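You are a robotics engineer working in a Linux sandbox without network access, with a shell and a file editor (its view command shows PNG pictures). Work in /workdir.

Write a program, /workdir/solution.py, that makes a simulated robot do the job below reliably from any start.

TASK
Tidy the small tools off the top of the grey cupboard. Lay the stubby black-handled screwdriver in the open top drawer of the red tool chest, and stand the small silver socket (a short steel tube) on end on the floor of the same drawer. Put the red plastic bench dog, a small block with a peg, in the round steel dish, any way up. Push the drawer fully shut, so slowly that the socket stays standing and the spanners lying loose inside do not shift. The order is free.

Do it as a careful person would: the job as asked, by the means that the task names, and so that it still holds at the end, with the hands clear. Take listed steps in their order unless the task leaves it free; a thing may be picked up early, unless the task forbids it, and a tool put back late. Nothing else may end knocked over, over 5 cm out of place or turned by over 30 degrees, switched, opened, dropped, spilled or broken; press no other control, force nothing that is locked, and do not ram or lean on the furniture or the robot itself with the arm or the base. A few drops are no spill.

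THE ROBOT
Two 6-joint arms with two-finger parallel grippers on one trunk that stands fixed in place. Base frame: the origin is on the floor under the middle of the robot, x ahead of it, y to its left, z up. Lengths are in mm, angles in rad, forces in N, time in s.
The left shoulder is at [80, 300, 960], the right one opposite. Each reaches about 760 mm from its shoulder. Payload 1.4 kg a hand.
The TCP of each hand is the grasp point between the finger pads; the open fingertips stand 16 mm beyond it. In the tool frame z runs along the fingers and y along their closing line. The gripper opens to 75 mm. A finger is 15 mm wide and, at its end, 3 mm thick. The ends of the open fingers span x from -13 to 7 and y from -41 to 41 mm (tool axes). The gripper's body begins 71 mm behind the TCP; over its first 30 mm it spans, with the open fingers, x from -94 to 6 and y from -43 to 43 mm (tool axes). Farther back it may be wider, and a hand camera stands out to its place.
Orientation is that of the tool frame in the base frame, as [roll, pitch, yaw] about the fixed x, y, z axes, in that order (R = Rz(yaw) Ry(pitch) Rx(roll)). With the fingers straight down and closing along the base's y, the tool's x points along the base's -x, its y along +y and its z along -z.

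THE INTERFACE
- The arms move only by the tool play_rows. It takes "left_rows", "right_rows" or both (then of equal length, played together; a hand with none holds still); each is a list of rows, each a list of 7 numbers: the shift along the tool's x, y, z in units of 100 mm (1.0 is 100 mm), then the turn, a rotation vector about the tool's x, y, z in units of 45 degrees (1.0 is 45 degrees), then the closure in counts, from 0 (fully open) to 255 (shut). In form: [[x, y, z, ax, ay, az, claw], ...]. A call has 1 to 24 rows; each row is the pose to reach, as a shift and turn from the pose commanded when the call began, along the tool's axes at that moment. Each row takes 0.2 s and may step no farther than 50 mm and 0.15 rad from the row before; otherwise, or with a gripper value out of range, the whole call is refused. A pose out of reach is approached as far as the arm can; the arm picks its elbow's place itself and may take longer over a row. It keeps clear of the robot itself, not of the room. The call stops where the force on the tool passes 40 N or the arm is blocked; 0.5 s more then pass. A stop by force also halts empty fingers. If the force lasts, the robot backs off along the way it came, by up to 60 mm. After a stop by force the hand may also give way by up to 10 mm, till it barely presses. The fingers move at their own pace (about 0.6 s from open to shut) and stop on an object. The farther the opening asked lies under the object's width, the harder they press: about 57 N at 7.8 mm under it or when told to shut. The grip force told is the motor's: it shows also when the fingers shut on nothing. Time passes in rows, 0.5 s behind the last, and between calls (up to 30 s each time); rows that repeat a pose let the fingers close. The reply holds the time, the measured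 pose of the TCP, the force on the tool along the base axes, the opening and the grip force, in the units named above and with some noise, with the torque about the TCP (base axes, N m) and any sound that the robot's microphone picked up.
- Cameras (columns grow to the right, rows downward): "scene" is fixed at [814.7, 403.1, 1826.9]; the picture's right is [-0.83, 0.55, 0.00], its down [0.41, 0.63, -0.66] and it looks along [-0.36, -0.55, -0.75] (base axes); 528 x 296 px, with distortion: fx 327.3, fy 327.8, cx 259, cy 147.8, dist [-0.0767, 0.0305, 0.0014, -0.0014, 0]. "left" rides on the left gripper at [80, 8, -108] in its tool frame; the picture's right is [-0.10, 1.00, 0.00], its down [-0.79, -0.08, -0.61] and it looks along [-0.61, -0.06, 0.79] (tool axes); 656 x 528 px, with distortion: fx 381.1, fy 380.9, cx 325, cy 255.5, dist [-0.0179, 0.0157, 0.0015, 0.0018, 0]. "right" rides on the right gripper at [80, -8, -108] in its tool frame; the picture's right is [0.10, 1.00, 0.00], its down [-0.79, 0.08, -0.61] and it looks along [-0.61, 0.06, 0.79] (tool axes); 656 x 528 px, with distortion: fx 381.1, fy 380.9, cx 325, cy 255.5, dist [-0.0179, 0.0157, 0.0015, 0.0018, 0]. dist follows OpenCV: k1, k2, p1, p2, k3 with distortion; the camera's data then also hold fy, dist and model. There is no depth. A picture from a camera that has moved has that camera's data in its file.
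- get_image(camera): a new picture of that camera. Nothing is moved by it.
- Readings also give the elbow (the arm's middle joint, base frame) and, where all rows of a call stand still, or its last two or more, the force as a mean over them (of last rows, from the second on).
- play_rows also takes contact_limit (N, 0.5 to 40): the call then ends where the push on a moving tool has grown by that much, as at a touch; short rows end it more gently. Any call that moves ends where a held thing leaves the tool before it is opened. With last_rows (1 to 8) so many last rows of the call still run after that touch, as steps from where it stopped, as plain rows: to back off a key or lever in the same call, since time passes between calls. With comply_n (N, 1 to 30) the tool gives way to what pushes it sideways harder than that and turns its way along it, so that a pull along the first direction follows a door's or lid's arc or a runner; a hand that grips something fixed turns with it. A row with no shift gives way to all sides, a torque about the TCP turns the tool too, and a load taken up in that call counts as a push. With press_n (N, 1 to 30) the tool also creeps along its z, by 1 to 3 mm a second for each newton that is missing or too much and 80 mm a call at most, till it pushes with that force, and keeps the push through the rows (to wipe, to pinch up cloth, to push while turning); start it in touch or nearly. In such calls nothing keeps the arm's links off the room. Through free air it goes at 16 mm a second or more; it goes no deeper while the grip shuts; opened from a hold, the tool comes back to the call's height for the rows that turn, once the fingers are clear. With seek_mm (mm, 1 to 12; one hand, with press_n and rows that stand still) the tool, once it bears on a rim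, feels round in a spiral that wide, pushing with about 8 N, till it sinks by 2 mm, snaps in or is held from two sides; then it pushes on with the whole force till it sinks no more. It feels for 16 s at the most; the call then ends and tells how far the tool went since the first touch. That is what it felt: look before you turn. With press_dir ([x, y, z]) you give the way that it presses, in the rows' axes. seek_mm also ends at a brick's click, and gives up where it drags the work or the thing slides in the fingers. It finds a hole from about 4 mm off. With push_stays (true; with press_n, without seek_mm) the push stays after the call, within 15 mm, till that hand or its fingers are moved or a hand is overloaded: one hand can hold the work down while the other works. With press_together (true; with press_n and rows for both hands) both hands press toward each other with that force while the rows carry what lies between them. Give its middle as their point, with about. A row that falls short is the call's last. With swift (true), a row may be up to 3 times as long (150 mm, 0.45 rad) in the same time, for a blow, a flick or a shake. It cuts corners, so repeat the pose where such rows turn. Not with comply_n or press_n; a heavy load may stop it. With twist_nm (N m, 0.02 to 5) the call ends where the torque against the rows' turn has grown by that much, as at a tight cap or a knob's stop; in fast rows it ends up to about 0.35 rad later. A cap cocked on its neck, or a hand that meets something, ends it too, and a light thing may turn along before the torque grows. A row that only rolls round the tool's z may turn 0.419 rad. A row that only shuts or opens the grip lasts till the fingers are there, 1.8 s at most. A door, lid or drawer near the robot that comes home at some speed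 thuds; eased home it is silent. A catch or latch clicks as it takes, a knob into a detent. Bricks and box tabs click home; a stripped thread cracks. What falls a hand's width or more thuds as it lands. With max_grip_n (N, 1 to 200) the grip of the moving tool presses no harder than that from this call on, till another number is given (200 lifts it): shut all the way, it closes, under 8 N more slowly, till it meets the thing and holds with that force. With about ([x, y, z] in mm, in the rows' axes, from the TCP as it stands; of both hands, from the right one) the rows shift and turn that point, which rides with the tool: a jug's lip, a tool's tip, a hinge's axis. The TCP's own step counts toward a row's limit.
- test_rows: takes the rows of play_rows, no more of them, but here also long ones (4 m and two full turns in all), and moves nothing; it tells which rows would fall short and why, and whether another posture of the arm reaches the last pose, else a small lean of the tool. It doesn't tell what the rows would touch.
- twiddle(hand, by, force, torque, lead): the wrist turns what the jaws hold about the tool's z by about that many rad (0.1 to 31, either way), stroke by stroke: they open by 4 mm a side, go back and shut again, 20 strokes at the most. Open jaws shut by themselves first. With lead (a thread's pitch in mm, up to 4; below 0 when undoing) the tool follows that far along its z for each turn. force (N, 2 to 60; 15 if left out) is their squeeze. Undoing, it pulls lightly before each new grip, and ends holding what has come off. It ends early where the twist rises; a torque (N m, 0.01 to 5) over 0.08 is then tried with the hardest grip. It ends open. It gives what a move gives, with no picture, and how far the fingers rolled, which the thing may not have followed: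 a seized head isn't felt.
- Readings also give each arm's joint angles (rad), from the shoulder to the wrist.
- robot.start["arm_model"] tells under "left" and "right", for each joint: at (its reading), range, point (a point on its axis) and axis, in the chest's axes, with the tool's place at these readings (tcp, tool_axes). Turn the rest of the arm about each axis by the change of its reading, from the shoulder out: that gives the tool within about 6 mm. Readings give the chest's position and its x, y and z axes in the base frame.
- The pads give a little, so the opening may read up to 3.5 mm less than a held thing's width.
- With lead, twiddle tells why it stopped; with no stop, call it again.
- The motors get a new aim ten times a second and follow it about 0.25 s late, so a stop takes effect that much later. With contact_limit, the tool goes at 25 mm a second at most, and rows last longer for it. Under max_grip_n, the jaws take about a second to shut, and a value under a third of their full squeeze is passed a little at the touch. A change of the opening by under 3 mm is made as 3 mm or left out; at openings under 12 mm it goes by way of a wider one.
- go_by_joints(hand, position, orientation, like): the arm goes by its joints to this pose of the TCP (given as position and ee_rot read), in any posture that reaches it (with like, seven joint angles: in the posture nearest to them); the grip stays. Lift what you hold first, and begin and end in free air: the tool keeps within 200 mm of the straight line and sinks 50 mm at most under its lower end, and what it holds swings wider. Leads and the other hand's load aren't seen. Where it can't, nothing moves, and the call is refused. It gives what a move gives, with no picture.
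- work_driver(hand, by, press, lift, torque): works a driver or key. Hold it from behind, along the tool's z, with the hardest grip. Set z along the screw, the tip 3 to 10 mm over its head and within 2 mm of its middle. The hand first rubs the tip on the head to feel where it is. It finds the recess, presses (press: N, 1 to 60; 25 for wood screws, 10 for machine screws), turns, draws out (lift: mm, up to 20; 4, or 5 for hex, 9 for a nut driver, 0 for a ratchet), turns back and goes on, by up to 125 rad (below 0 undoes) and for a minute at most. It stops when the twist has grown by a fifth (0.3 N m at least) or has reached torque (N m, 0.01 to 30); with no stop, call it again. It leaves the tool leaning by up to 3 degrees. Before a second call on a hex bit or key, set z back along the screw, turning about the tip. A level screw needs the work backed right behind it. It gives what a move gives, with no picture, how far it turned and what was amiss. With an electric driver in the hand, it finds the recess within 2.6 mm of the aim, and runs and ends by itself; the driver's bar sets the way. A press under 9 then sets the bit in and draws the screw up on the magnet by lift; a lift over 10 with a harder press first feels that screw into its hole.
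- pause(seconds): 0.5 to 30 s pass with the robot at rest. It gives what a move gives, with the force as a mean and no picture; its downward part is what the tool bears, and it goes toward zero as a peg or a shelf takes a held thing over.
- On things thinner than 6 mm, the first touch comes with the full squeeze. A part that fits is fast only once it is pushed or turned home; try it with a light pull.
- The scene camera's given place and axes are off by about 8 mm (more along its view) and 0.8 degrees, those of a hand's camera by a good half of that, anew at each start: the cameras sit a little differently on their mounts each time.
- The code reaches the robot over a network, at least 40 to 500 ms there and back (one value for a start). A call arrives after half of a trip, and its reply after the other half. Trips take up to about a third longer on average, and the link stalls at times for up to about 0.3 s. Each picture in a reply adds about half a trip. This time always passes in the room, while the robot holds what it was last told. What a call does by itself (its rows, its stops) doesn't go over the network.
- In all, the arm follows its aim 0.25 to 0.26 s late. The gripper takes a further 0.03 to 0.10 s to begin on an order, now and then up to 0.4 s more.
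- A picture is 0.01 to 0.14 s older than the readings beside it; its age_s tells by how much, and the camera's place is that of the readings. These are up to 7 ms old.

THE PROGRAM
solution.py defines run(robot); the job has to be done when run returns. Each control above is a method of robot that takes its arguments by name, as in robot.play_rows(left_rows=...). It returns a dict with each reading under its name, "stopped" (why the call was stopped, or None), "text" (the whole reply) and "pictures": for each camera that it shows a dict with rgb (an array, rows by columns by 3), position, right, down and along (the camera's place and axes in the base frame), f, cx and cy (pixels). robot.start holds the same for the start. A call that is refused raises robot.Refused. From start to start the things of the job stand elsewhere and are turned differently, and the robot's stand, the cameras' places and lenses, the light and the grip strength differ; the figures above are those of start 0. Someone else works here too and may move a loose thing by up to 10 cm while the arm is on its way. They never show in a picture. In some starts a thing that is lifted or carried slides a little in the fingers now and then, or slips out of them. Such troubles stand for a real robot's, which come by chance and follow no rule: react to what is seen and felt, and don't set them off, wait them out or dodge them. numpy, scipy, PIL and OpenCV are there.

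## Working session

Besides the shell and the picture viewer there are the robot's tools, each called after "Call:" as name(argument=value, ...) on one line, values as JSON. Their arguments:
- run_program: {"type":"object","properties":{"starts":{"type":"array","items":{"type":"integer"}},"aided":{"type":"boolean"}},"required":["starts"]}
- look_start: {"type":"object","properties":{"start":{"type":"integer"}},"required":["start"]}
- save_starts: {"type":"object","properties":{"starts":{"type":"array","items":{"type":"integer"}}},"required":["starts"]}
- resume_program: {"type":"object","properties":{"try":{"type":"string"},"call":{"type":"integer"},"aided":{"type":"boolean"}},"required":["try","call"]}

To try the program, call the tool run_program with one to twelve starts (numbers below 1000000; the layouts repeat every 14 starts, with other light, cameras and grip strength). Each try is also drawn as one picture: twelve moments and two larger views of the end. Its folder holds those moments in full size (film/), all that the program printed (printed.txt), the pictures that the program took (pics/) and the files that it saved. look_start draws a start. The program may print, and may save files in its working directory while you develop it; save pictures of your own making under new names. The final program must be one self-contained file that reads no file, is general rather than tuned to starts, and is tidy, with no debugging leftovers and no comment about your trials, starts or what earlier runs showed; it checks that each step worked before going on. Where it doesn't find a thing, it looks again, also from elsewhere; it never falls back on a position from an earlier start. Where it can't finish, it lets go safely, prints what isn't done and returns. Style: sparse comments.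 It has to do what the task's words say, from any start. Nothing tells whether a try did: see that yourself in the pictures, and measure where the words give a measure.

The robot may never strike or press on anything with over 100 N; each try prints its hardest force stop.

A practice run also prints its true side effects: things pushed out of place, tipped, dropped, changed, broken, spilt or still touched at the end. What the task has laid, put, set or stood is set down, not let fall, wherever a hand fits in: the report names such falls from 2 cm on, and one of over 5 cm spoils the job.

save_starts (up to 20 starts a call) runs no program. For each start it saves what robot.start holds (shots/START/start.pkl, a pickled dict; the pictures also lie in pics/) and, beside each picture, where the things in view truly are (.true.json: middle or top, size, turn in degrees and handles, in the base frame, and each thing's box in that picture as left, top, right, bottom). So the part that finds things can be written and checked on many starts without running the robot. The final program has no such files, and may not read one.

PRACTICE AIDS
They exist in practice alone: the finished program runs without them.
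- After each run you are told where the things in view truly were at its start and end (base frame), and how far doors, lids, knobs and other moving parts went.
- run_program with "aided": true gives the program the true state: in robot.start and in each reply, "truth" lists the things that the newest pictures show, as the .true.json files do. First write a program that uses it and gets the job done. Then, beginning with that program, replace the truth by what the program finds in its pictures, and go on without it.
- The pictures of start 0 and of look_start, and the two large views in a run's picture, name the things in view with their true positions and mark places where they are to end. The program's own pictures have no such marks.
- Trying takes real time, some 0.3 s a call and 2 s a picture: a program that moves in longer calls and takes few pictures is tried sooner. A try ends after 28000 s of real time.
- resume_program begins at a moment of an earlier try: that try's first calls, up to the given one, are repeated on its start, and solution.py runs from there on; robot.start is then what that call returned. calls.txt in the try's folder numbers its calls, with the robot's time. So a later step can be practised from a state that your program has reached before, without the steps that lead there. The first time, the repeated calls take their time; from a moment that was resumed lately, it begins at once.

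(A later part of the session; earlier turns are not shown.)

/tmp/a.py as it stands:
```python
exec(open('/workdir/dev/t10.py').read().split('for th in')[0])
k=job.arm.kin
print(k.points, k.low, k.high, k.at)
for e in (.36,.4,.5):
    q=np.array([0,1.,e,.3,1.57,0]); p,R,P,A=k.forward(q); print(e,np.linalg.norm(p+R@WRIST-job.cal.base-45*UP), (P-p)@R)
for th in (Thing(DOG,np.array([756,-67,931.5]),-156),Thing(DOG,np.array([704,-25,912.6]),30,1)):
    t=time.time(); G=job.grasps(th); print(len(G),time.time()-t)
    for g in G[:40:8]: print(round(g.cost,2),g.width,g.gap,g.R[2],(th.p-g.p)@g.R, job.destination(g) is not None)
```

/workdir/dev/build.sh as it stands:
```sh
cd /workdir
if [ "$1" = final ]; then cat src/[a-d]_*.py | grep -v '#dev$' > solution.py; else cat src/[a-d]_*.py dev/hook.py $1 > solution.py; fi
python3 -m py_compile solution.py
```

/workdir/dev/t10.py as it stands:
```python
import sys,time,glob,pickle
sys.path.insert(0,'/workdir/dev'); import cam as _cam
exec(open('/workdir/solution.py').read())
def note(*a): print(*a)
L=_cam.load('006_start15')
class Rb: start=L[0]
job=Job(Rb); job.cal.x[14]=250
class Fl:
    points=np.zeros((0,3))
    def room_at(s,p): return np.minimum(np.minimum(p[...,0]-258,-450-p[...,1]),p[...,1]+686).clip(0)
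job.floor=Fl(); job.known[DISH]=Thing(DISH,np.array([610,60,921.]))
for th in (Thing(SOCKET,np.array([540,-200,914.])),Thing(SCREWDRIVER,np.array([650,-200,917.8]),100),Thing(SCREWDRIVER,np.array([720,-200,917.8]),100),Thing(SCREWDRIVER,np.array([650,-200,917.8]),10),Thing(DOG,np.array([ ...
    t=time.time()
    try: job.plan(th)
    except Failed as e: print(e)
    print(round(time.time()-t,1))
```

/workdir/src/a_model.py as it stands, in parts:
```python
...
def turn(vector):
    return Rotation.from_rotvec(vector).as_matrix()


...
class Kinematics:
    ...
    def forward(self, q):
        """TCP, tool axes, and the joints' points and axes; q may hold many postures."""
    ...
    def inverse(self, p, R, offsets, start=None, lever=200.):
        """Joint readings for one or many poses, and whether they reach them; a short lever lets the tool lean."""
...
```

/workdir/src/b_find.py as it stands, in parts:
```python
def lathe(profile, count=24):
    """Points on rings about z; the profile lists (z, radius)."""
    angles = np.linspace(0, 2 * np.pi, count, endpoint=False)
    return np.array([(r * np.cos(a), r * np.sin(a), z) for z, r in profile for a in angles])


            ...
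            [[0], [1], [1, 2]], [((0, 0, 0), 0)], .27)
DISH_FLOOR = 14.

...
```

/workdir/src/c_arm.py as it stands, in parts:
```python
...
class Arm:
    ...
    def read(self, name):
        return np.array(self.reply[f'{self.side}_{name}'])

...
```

```bash
cd /workdir; cat runs/008_start0/notes.txt | cut -c1-160 | tail -n +26
```

```text
[46 99s cpu22] found screwdriver 0.16 [ 399.3 -596.2  870.2] yaw 320 rest 0 err [-1.3  1.5 -1.7] tilt 0
[46 99s cpu22] found screwdriver 0.17 [ 403.9 -599.9  868.5] yaw 317 rest 0 err [ 2.4 -3.1 -3.3] tilt 0
[46 99s cpu24] destination 0.06 [ 323.74 -636.    852.  ] 300 36
[46 99s cpu24] grasp socket 0.16 18 48 [-0.21  0.   -0.98] [1.66 0.   7.83]
[46 99s cpu24] travel 1025 1.0
[49 110s cpu24] found socket 0.38 [ 518.5 -276.8  914.2] yaw 0 rest 0 err [-0.5  0.2  0.2] tilt 0
[49 110s cpu24] found socket 0.38 [ 517.5 -276.9  915.4] yaw 0 rest 0 err [-1.5  0.1  1.4] tilt 0
[49 110s cpu24] miss [-0.29  1.97 38.41]
[56 121s cpu25] found socket 0.38 [ 520.  -276.9  913.2] yaw 0 rest 0 err [ 1.   0.1 -0.8] tilt 0
[56 121s cpu25] found socket 0.38 [ 519.5 -276.7  913.6] yaw 0 rest 0 err [ 0.5  0.3 -0.3] tilt 0
[56 121s cpu25] miss [-1.29 -0.91  0.95]
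[57 124s cpu25] gripped 17.3
[58 126s cpu25] lifted 17.3
[58 126s cpu26] destination 0.01 [ 323.57 -624.    852.  ] 300 38
[59 126s cpu26] travel 1025 9.3
[62 137s cpu26] arrived 17.3
[65 142s cpu26] down [-0.1  0.6  3.6] [-0.7  1.1  1.4]
[66 144s cpu26] down [0.2 0.2 1.5] [1.  0.6 1.3]
[67 145s cpu26] down [0.3 0.2 1. ] [1.2 0.  3.1]
[68 147s cpu26] down [0.3 0.2 1. ] [ 2.5 -2.6  6.3]
[75 157s cpu27] found socket 0.47 [ 327.6 -622.   865.1] yaw 300 rest 0 err [ 0.6  0.  -0.9] tilt 0
[75 157s cpu29] end
```

```bash
cd /workdir; python3 - <<'E'
f='src/b_find.py'; s=open(f).read()
s=s.replace("DISH_FLOOR = 14.","DISH.points = lathe([(z, r) for z, r in np.linspace((-7, 61.5), (20, 73), 7)], 90)\nDISH_FLOOR = 14.")
open(f,'w').write(s)
E
sh dev/build.sh; python3 /tmp/a.py | tail -n +22
```

```text
 [ -43.96    0.04 -240.24]
 [ -83.45   -0.   -166.28]
 [ -43.99   -0.04 -130.94]]
80 6.770819187164307
destination 0.02 [610.  60. 914.] 10 36
7.36 25 55 [-0.89  0.   -0.45] [-2.81  0.   27.53] True
destination 0.08 [610.  60. 914.] 20 36
8.57 25 55 [-0.89  0.   -0.45] [-2.56  4.14 27.04] True
destination 4.1 [618.  68. 914.] 20 26
8.9 25 55 [-0.8  -0.38 -0.46] [-6.35 -3.83 18.18] True
destination 0.08 [610.  60. 914.] 20 36
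9.27 25 39 [-0.89  0.   -0.45] [-2.56  4.14 27.04] True
destination 3.19 [626.  68. 914.] 10 19
9.58 25 39 [-0.8  -0.38 -0.46] [-6.35 -3.83 22.18] True
0 0.6846184730529785
```

Call:
run_program(starts=[0], aided=true)

```text
start 0: the program ran to its end; ended at 315 s after 157 calls; force stops 0; side effects: none; picture: runs/009_start0/film.png
truly, at the start (base frame, mm): thirteen millimetre socket middle [519.0, -277.0, 914.0], turned -14.0 degrees; stubby screwdriver middle [676.0, -233.0, 916.0], turned 27.0 degrees; bench dog middle [522.0, -202.0, 920.0], turned -118.0 degrees; steel parts dish middle [587.0, -10.0, 921.0], turned 1.0 degrees; top tool chest drawer middle [369.0, -750.0, 872.0], slid to 250.0 (shut 0.0, open 375.0); ten millimetre spanner middle [317.0, -506.0, 855.0], turned -36.0 degrees; measuring jug middle [671.0, 240.0, 972.0], turned -120.0 degrees; twelve millimetre spanner middle [409.0, -700.0, 856.0], turned -179.0 degrees; fourteen millimetre spanner middle [409.0, -785.0, 856.0], turned -180.0 degrees; seventeen millimetre spanner middle [409.0, -870.0, 857.0], turned 178.0 degrees; left cupboard door middle [507.0, 195.0, 470.0], turned to 0.0 degrees (shut 0.0, open 105.0)
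truly, at the end (base frame, mm): thirteen millimetre socket middle [543.0, -638.0, 866.0], turned -63.0 degrees; bench dog middle [560.0, -22.0, 935.0], turned -157.0 degrees; steel parts dish middle [587.0, -10.0, 921.0], turned 1.0 degrees; top tool chest drawer middle [585.0, -750.0, 872.0], slid to 34.5 (shut 0.0, open 375.0); ten millimetre spanner middle [533.0, -506.0, 855.0], turned -36.0 degrees; shop towel middle [677.0, -601.0, 961.0], its own corners [[814.0, -446.0, 961.0], [533.0, -463.0, 961.0], [545.0, -747.0, 962.0], [826.0, -730.0, 961.0]], 100% lying open; measuring jug middle [671.0, 240.0, 972.0], turned -120.0 degrees; twelve millimetre spanner middle [624.0, -700.0, 856.0], turned -179.0 degrees; fourteen millimetre spanner middle [624.0, -785.0, 856.0], turned -180.0 degrees; second tool chest drawer middle [619.0, -750.0, 779.0], slid to 0.0 (shut 0.0, open 375.0); seventeen millimetre spanner middle [624.0, -870.0, 857.0], turned 178.0 degrees; third tool chest drawer middle [619.0, -750.0, 685.0], slid to 0.0 (shut 0.0, open 375.0); left cupboard door middle [507.0, 195.0, 470.0], turned to 0.0 degrees (shut 0.0, open 105.0)
truly, parts that move: top tool chest drawer slides from 0 (shut) to 375 (open) mm: 250 at the start, 34.5 to 250 on the way, 34.5 at the end; left cupboard door turns from 0 (shut) to 105 (open) degrees: 0 at the start, 0 to 0 on the way, 0 at the end; second tool chest drawer slides from 0 (shut) to 375 (open) mm: 0 at the start, 0 to 0 on the way, 0 at the end; bottom left parts cabinet drawer slides from 0 (shut) to 125 (open) mm: 0 at the start, 0 to 0 on the way, 0 at the end; third tool chest drawer slides from 0 (shut) to 375 (open) mm: 0 at the start, 0 to 0 on the way, 0 at the end; fourth tool chest drawer slides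 from 0 (shut) to 375 (open) mm: 0 at the start, 0 to 0 on the way, 0 at the end; third left parts cabinet drawer slides from 0 (shut) to 125 (open) mm: 0 at the start, 0 to 0 on the way, 0 at the end
```

```bash
cd /workdir; cat runs/009_start0/notes.txt | cut -c1-160 | awk '/grasp bench/{p=1} p'
```

```text
[80 168s cpu31] grasp bench dog 0.7 25 55 [-0.5   0.   -0.87] [0. 0. 0.]
[80 168s cpu31] travel 1025 3.2
[83 181s cpu31] found bench dog 0.52 [ 522.8 -200.9  929.4] yaw 62 rest 0 err [ 0.8  1.1 -1.6] tilt 0
[83 181s cpu31] miss [-4.44  1.31 45.11]
[90 191s cpu31] found bench dog 0.53 [ 522.2 -203.5  930.5] yaw 63 rest 0 err [ 0.2 -1.5 -0.5] tilt 0
[90 191s cpu31] miss [ 0.78  0.95 -4.68]
[94 197s cpu31] gripped 27.0
[95 199s cpu31] lifted 27.0
[95 199s cpu31] destination 4.0 [562.15 -20.92 914.  ] 320 12
[96 199s cpu32] travel 1000 16.0
[98 205s cpu32] arrived 27.0
[101 210s cpu32] down [-1.1 -1.5 -0.4] [6.3 2.7 3.1]
[102 212s cpu32] down [-1.1 -1.6 -0.8] [6.2 2.6 3.9]
[109 223s cpu32] found bench dog 0.50 [561.9 -16.5 947. ] yaw 384 rest 0 err [1.9 5.5 1. ] tilt 0
[110 226s cpu35] push 0.6984949764923186 0.0 40.0 90.0 [ 444.03 -530.    918.59] 250.50946286228105
[110 226s cpu35] travel 1000 7.1
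[115 247s cpu35] push [-227.6   -0.6   -7.9] [-4.8 -0.9  1. ] 
[116 251s cpu35] push [-184.6   -0.7   -7.8] [-5.9  2.  -3.1] 
[117 254s cpu35] push [-141.3    0.3   -8.3] [-7.1  1.9 -3.4] 
[118 258s cpu35] push [-99.4   0.2  -8.1] [-8.   1.3 -3.8] 
[119 262s cpu35] push [-56.2   0.7  -8.1] [-7.6  1.1 -3.9] 
[120 264s cpu35] push [-29.6   0.1  -7.6] [-9.   1.1 -4.3] 
[121 266s cpu35] push [-29.6   0.2  -7.5] [-7.7  0.7 -5.5] 
[122 268s cpu35] push [-29.2   0.9  -7.5] [-7.6  3.  -7.6] 
[123 269s cpu35] push [-28.5   0.9  -7.6] [-5.9 -0.5 -6.8] 
[124 271s cpu35] push [-28.3   0.6  -7. ] [-6.6  1.7 -8.2] 
[125 272s cpu35] push [-28.2   0.5  -6.9] [-5.7  1.3 -7.3] 
[126 274s cpu35] push [-28.2   0.6  -6.7] [-4.7  2.6 -9.3] 
[127 275s cpu35] push [-29.    0.1  -7. ] [-2.8 -1.  -8.4] 
[128 276s cpu35] push [-29.    0.1  -7. ] [-3.1 -1.6 -7.1] 
[129 278s cpu35] push [-29.   -0.   -6.2] [-1.9 -3.1 -8.9] 
[130 279s cpu35] push [-29.   -0.   -6.2] [-0.3 -3.9 -9.2] 
[131 280s cpu35] push [-29.1   0.1  -6.1] [ 0.1 -4.7 -8.5] 
[132 281s cpu35] push [-29.3   0.4  -5.1] [ 0.9 -6.5 -9. ] 
[133 282s cpu35] push [-29.3   0.4  -5.1] [ 0.9 -5.1 -7.3] 
[134 284s cpu35] push [-29.2   0.2  -5.1] [ 0.7 -5.5 -7.6] 
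[135 285s cpu35] push [-29.4   0.4  -5.6] [ 0.3 -4.8 -6.6] 
[136 286s cpu35] push [-29.4   0.4  -5.6] [ 2.  -4.9 -6.2] 
[137 288s cpu35] push [-29.4   0.4  -5.6] [-1.1 -0.8 -9.1] 
[138 289s cpu35] push [-29.3   0.5  -5.5] [-1.5  0.  -8.9] 
[139 290s cpu35] push [-30.1   0.1  -5.7] [-1.9  0.8 -8.6] 
[140 291s cpu35] push [-30.1   0.1  -5.7] [ 0.  -0.7 -8.8] 
[141 293s cpu35] push [-30.2  -0.   -5.5] [-0.5 -0.4 -7.9] 
[142 294s cpu35] push [-30.3  -0.   -5.6] [ 0.9 -1.4 -7.9] 
[143 295s cpu35] push [-30.8  -0.7  -5.6] [ 0.  -1.1 -8.6] 
[144 296s cpu35] push [-30.7  -1.6  -4.7] [-1.1 -0.1 -7.7] 
[145 298s cpu35] push [-30.2   0.2  -5.3] [ 0.6 -3.7 -7.2] 
[146 299s cpu35] push [-30.    0.1  -4.4] [ 1.1 -4.6 -5.9] 
[147 300s cpu35] push [-30.1   0.2  -5.2] [-0.7 -1.4 -7.8] 
[148 302s cpu35] push [-30.1   0.2  -5.2] [-1.7 -0.8 -8.1] 
[149 303s cpu35] push [-30.1   0.2  -5.2] [-0.7 -0.3 -7.6] 
[150 304s cpu35] push [-30.1   0.2  -5.2] [-2.8  2.7 -9.1] 
[151 305s cpu35] push [-30.1   0.6  -5.1] [-2.9  3.5 -8.2] 
[152 307s cpu35] push [-29.9   0.5  -4.6] [-4.8  4.3 -8.8] 
[153 308s cpu35] push [-30.3   0.9  -5. ] [-5.7  4.6 -9. ] 
[154 309s cpu35] push [-30.4  -0.3  -4.4] [-4.9  4.8 -8.3] 
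[157 315s cpu35] end
```

View /workdir/runs/009_start0/film.png

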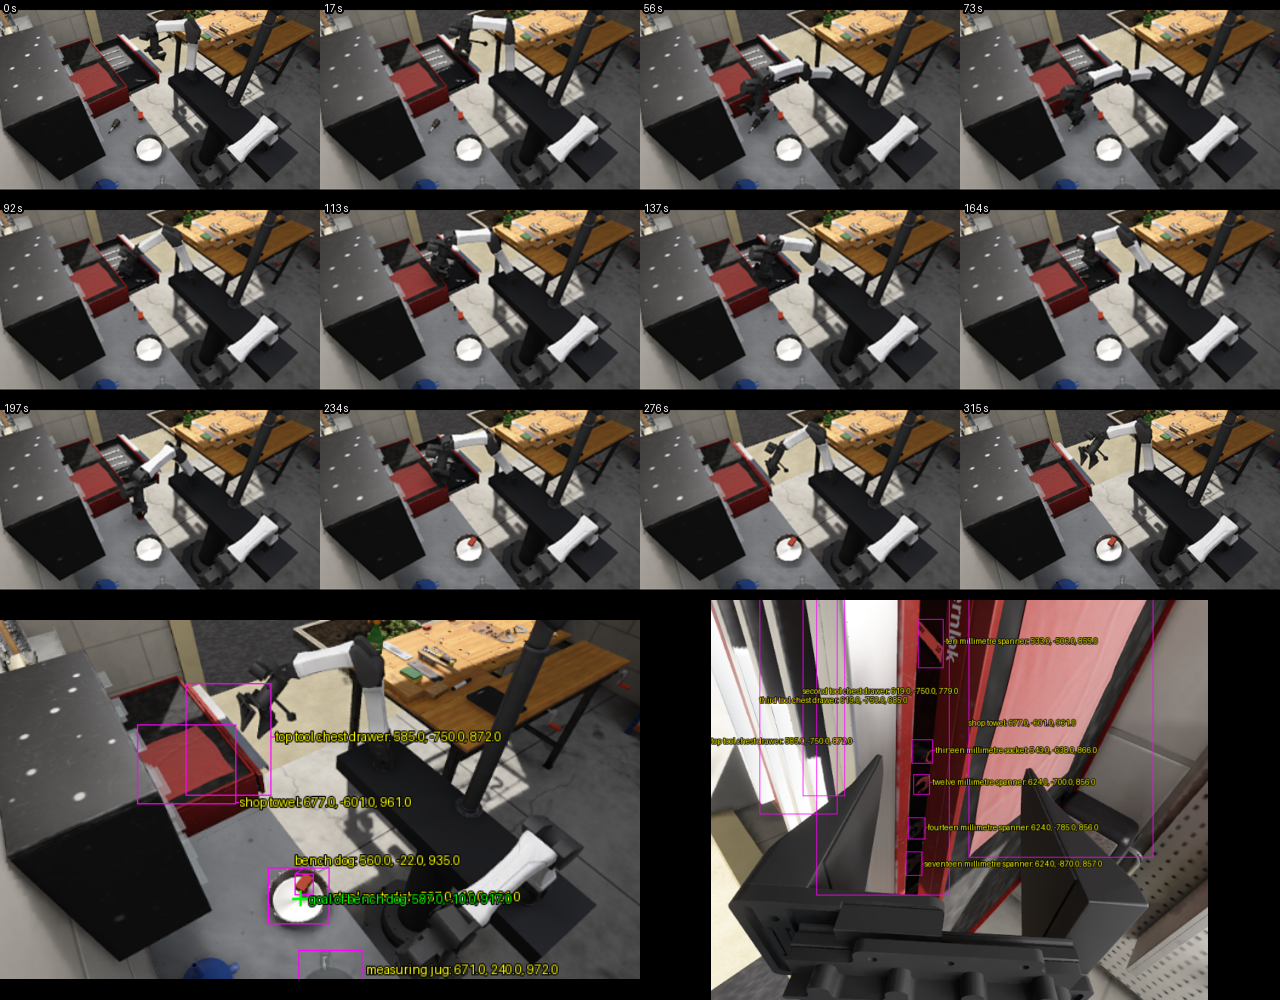

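```bash
cd /workdir; cat > dev/lg.py <<'E'
import pickle,sys,numpy as np
np.set_printoptions(suppress=True,linewidth=200,precision=3)
def load(run): return pickle.load(open(f'/workdir/runs/{run}/log.pkl','rb'))
E
python3 - <<'E'
import sys; sys.path.insert(0,'dev')
from lg import *
L=load('009_start0')
for d in L:
    if d['tag']=='play_rows' and d['n'] in (114,115,119,120,122,140): print(d['n'],np.array(d['right_joint angles']),d['right_position'],d['right_force'],d['right_torque'])
print([d for d in L if d.get('n')==120][0]['text'])
E
```

```text
114 [-1.569  0.089  0.     2.138  0.866  0.834  0.031] [173.1, -539.6, 922.6] [-0.1, 0.6, 2.7] [0.04, 0.04, -0.01]
115 [-1.412  0.073  0.     2.176  0.714  0.89   0.244] [212.7, -539.3, 915.1] [-4.8, -0.9, 1.0] [0.13, 0.0, 0.07]
119 [-0.906  0.262  0.     1.981  0.41   1.049  0.819] [385.3, -535.4, 916.8] [-7.6, 1.1, -3.9] [0.05, 0.08, 0.05]
120 [-0.852  0.319  0.     1.909  0.398  1.068  0.867] [412.0, -535.3, 917.2] [-9.0, 1.1, -4.3] [0.06, -0.01, 0.07]
122 [-0.85   0.319  0.     1.908  0.4    1.068  0.867] [412.1, -535.3, 917.4] [-7.6, 3.0, -7.6] [-0.03, -0.1, 0.11]
140 [-0.852  0.314  0.     1.906  0.407  1.072  0.871] [411.5, -536.0, 919.6] [0.0, -0.7, -8.8] [-0.09, 0.02, -0.09]
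time: 264.4
left_position: [394.6, 298.2, 887.0]
left_ee_rot: [-3.133, -0.011, 3.136]
left_force: [-0.1, 0.1, -0.1]
left_torque: [-0.01, 0.0, 0.0]
left_opening: 75.0
left_grasp_force: 0.0
left_joint angles: [0.002, 0.466, 0.0, 1.623, 1.063, 1.562, -0.003]
left_elbow: [199.1, 299.9, 1195.9]
right_position: [412.0, -535.3, 917.2]
right_ee_rot: [2.438, -0.002, 1.559]
right_force: [-9.0, 1.1, -4.3]
right_torque: [0.06, -0.01, 0.07]
right_opening: 0.0
right_grasp_force: 43.7
right_joint angles: [-0.852, 0.319, 0.0, 1.909, 0.398, 1.068, 0.867]
right_elbow: [127.9, -376.9, 1210.9]
right joints allow a turn about the tool's z of: [1.047, -2.967]
chest position: [-0.0, 0.0, 960.0]
chest axes: [[1.0, 0.0, 0.0001], [0.0, 1.0, 0.0001], [-0.0001, -0.0001, 1.0]]
```

```bash
cd /workdir; cat >> dev/lg.py <<'E'
from scipy.spatial.transform import Rotation
def cmds(L):
    p=R=None
    for d in L:
        if d['tag']=='go_by_joints': p=np.array(d['kw']['position']); R=Rotation.from_euler('xyz',d['kw']['orientation']).as_matrix()
        elif d['tag']=='play_rows' and p is not None:
            r=np.array(d['kw']['right_rows'][-1]); p=p+R@r[:3]*100; R=R@Rotation.from_rotvec(r[3:6]*np.pi/4).as_matrix()
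            M=Rotation.from_euler('xyz',d['right_ee_rot']).as_matrix()
            yield d,p,np.degrees(Rotation.from_matrix(R@M.T).as_rotvec())
E
python3 - <<'E'
import sys; sys.path.insert(0,'dev')
from lg import *
np.set_printoptions(precision=1)
L=load('009_start0')
for d,p,w in cmds(L):
    if d['n'] in (5,7,9,17,18,25,40,60,80,95,110) or 110<d['n']<132: print(d['n'],len(d['kw']['right_rows']),p,p-d['right_position'],w,d['right_force'])
E
```

```text
5 6 [ 403.7 -269.8 1100. ] [0.3 1.8 0.6] [-0.2  0.1  0.3] [-2.8, -1.6, -2.8]
7 7 [ 377.9 -130.9 1130. ] [ 0.6  1.1 -1.2] [-0.1 -0.   0.2] [0.5, 0.0, 0.1]
9 18 [ 282.9 -500.6 1055. ] [-1.1 -0.3  1.5] [-0.1 -0.2 -0.3] [0.4, -0.4, -1.3]
17 13 [ 539.  -385.7 1031.2] [ 3.4  2.3 -5.7] [0.1 0.5 0.6] [-1.4, 0.3, -0.3]
18 13 [ 626.2 -257.4  961.5] [0.6 1.4 8. ] [ 0.  -1.   0.4] [12.5, -1.0, 3.0]
25 2 [ 651.7 -241.6  917. ] [ 0.5  3.2 -6.1] [0.1 0.3 0.1] [-0.2, -0.8, 2.3]
40 3 [ 407.3 -606.1  876.5] [ 1.1 -1.8 -2.7] [-0.5 -0.2 -0.1] [-0.9, -0.8, 1.3]
60 4 [ 520.5 -275.1  925.4] [ 1.  -0.5  4.1] [-0.  -0.7  0.1] [-1.7, 0.7, 0.9]
95 5 [ 525.1 -202.1  968.8] [ 1.2 -0.3  5.7] [ 0.  -0.9  0.1] [-1.7, 0.9, -2.8]
110 4 [ 551.1  -21.1 1018.1] [0.1 2.2 1.4] [ 0.1 -0.2  0.2] [-2.6, -2.4, -1.5]
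111 22 [ 497.7 -415.  1018.2] [-0.4 -0.8  4.8] [ 0.1 -0.6 -0.1] [0.9, 0.7, -0.6]
112 22 [ 174.4 -539.3  974.8] [-0.1 -0.8 -0.7] [-0.2 -0.5 -0.2] [0.8, -1.8, 0.6]
113 6 [ 174.1 -540.   936.9] [-0.1  0.3 -2.2] [ 0.7 -0.7 -0.2] [0.4, 0.2, 1.4]
114 5 [ 173.6 -539.3  920.7] [ 0.5  0.3 -1.9] [ 0.2 -0.6 -0.2] [-0.1, 0.6, 2.7]
115 15 [ 224.2 -538.   921.3] [11.5  1.3  6.2] [ 0.  -2.7  1. ] [-4.8, -0.9, 1.0]
116 15 [ 274.1 -533.5  930.6] [18.1  4.4 14.7] [ 1.2 -5.   1.7] [-5.9, 2.0, -3.1]
117 14 [ 320.9 -530.6  936.4] [21.   6.3 20.1] [ 1.3 -6.3  2.2] [-7.1, 1.9, -3.4]
118 14 [ 366.6 -531.   941.2] [24.4  5.  24.8] [ 0.5 -6.9  2.8] [-8.0, 1.3, -3.8]
119 14 [ 413.1 -531.7  946.3] [27.8  3.7 29.5] [-0.4 -7.7  3.1] [-7.6, 1.1, -3.9]
120 9 [ 440.4 -533.3  951.3] [28.4  2.  34.1] [-1.2 -8.4  2.8] [-9.0, 1.1, -4.3]
121 4 [ 441.1 -534.2  954.3] [29.   1.2 37. ] [-1.4 -8.7  2.6] [-7.7, 0.7, -5.5]
122 3 [ 441.6 -534.6  957.1] [29.5  0.7 39.7] [-1.5 -8.9  2.4] [-7.6, 3.0, -7.6]
123 4 [ 442.  -535.8  959.9] [29.3 -0.6 42.4] [-1.9 -9.4  2.7] [-5.9, -0.5, -6.8]
124 3 [ 442.1 -537.6  962.3] [29.4 -2.3 44.6] [-2.4 -9.7  2.7] [-6.6, 1.7, -8.2]
125 3 [ 442.2 -538.9  964.2] [29.5 -3.5 46.4] [-3.  -9.9  2.8] [-5.7, 1.3, -7.3]
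126 3 [ 441.8 -539.4  965.6] [29.1 -3.9 47.7] [ -3.1 -10.1   2.7] [-4.7, 2.6, -9.3]
127 2 [ 441.2 -539.7  966.7] [28.7 -4.2 48.2] [ -3.2 -10.    2.6] [-2.8, -1.0, -8.4]
128 2 [ 440.5 -539.3  968. ] [28.  -3.8 49.5] [ -3.2 -10.1   2.4] [-3.1, -1.6, -7.1]
129 2 [ 439.7 -539.   969.1] [27.2 -3.5 50.5] [ -3.2 -10.2   2.3] [-1.9, -3.1, -8.9]
130 2 [ 439.  -538.7  969.5] [26.6 -3.2 50.8] [ -3.1 -10.2   2.2] [-0.3, -3.9, -9.2]
131 2 [ 438.3 -538.5  969.9] [25.8 -3.  50.8] [ -3.  -10.3   2.2] [0.1, -4.7, -8.5]
```

```bash
cd /workdir; cat > /tmp/a.py <<'E'
import sys; sys.path.insert(0,'dev')
from lg import *
exec(open('src/a_model.py').read())
np.set_printoptions(precision=2)
L=load('009_start0'); k=Kinematics(L[0],'right'); X=[];Y=[]
for d,p,w in cmds(L):
    q=np.array(d['right_joint angles'])[k.JOINTS]; p1,R1,P,A=k.forward(q)
    aim=k.inverse(p+p1-d['right_position'],turn(np.radians(w))@R1,0,start=q)[0]
    tau=np.cross(A,p1-P)@d['right_force']/1000+A@d['right_torque']
    X.append(aim-q);Y.append(tau)
    if d['n'] in (114,115,117,119,120,124,130): print(d['n'],(aim-q).round(3),tau)
X=np.array(X);Y=np.array(Y)
print(-(X*Y).sum(0)/(X*X).sum(0), X[:60].std(0)*1000)
E
python3 /tmp/a.py; python3 - <<'E'
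import cv2,numpy as np,glob
for f in sorted(glob.glob('/workdir/runs/009_start0/film/*')): print(f.split('/')[-1],end=' ')
E
```

```text
114 [-0.    0.01  0.01 -0.01 -0.01  0.  ] [ 0.03 -0.53 -0.31  0.25 -0.25  0.11]
115 [ 0.02  0.   -0.   -0.02 -0.05  0.02] [-1.22 -0.12 -0.13  0.11  0.46 -0.1 ]
117 [ 0.03 -0.   -0.02 -0.03 -0.1   0.04] [-1.19  1.15  2.29  1.    0.84 -0.4 ]
119 [ 0.03 -0.01 -0.04 -0.07 -0.1   0.04] [-1.38  1.75  2.9   1.42  0.78 -0.37]
120 [ 0.02 -0.01 -0.04 -0.08 -0.09  0.04] [-1.66  2.    3.34  1.65  0.75 -0.44]
124 [ 0.02 -0.03 -0.05 -0.09 -0.1   0.04] [-0.89  3.3   4.04  1.57  0.92 -0.55]
130 [ 0.01 -0.05 -0.04 -0.09 -0.1   0.04] [-1.4   3.58  2.13  0.28  1.38 -0.26]
[61.4  60.96 49.78  8.03 10.77 10.07] [ 2.76  9.25 14.03 11.65  3.67  3.44]
00_0s.png 01_17s.png 02_56s.png 03_73s.png 04_92s.png 05_113s.png 06_137s.png 07_164s.png 08_197s.png 09_234s.png 10_276s.png 11_315s.png 
```

```bash
cd /workdir; ls shots | tr '\n' ' '; python3 - <<'E'
import json,glob,numpy as np,collections
S=collections.defaultdict(dict)
for s in sorted(glob.glob('/workdir/shots/*'),key=lambda x:int(x.split('/')[-1])):
    T={}
    for f in glob.glob(s+'/pics/*.true.json')+glob.glob(s+'/*.true.json'):
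        j=json.load(open(f)); j=j if isinstance(j,list) else j.get('things',j)
        for t in j: T[t['name']]=t
    h=T['top tool chest drawer']['handles'][0]; o=np.array([h[0]-206,h[1]+750,0]); n=int(s.split('/')[-1])
    for k,t in T.items():
        if 'centre' in t: S[k][n%14]=(np.array(t['centre'])-o,t['size'])
for k,v in S.items():
    P=np.array([a for a,b in v.values()])
    if P[:,2].max()>900 and abs(P[0,1])<500: print(k,len(v),P.min(0),P.max(0),list(v.values())[0][1])
for n in range(14): print(n,[tuple(int(a) for a in S[k][n][0][:2]) if n in S[k] else None for k in ('thirteen millimetre socket','stubby screwdriver','bench dog','steel parts dish','measuring jug','funnel')])
E
```

```text
0 1 10 11 12 13 2 3 4 5 6 7 8 9 Traceback (most recent call last):
  File "<stdin>", line 10, in <module>
KeyError: 'size'
```

```bash
cd /workdir; python3 - <<'E'
import json,glob,numpy as np,collections
S=collections.defaultdict(dict)
for s in sorted(glob.glob('/workdir/shots/*'),key=lambda x:int(x.split('/')[-1])):
    T={}
    for f in glob.glob(s+'/pics/*.true.json')+glob.glob(s+'/*.true.json'):
        j=json.load(open(f)); j=j if isinstance(j,list) else j.get('things',j)
        for t in j: T[t['name']]=t
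    h=T['top tool chest drawer']['handles'][0]; o=np.array([h[0]-206,h[1]+750,0]); n=int(s.split('/')[-1])
    S['o'][n]=(o,0)
    for k,t in T.items():
        if 'centre' in t: S[k][n%14]=(np.array(t['centre'])-o,t.get('size_mm',t.get('size')))
print(T['bench dog'])
for k,v in S.items():
    P=np.array([a for a,b in v.values()])
    if P[:,2].max()>900 and abs(P[0,1])<500: print(k,len(v),P.min(0),P.max(0),list(v.values())[0][1])
for n in range(14): print(n,[tuple(int(a) for a in S[k][n][0][:2]) if n in S[k] else None for k in ('o','thirteen millimetre socket','stubby screwdriver','bench dog','steel parts dish','measuring jug','funnel')])
E
```

```text
{'name': 'bench dog', 'centre': [663.0, -76.0, 920.0], 'size': [44.0, 27.0, 41.0], 'yaw': -144.0, 'tilt': 0, 'foot_top_z': [900.0, 941.0]}
thirteen millimetre socket 11 [ 511. -332.  914.] [ 601. -107.  914.] [19.0, 18.0, 28.0]
stubby screwdriver 14 [ 525. -313.  916.] [709. -98. 916.] [95.0, 36.0, 33.0]
bench dog 14 [ 522. -202.  920.] [756.   4. 920.] [44.0, 27.0, 41.0]
steel parts dish 14 [566. -25. 921.] [659. 114. 921.] [150.0, 146.0, 42.0]
measuring jug 14 [638. 206. 972.] [688. 320. 972.] [173.0, 120.0, 145.0]
motor oil bottle 6 [ 828.  300. 1011.] [ 828.  300. 1011.] [117.0, 58.0, 223.0]
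0 [(0, 0), (519, -277), (676, -233), (522, -202), (587, -10), (671, 240), None]
1 [(0, 50), None, (648, -313), (573, -102), (607, 47), (638, 271), None]
2 [(0, 50), (511, -201), (663, -266), (697, -85), (624, 30), (682, 240), None]
3 [(-50, 50), (564, -332), (709, -263), (605, -72), (587, 78), (638, 299), None]
4 [(0, -50), (522, -220), (681, -291), (661, -167), (569, -25), (638, 206), None]
5 [(-50, 0), (519, -327), (676, -98), (549, -65), (624, 83), (638, 306), None]
6 [(0, 50), (582, -197), (646, -213), (756, -117), (659, 25), (688, 240), None]
7 [(-50, 0), None, (579, -273), (711, -65), (594, 59), (638, 277), None]
8 [(-50, 0), (571, -280), (700, -274), (644, -65), (605, 111), (638, 320), None]
9 [(-50, 50), None, (539, -301), (685, 4), (566, 88), (638, 320), None]
10 [(0, 0), (601, -107), (695, -252), (701, -44), (634, 114), (638, 317), None]
11 [(0, 50), (518, -151), (525, -311), (579, -95), (632, 59), (638, 299), None]
12 [(-50, 0), (595, -147), (658, -247), (683, -99), (568, 99), (638, 315), None]
13 [(50, 50), (557, -239), (649, -268), (613, -126), (611, 15), (638, 218), None]
```

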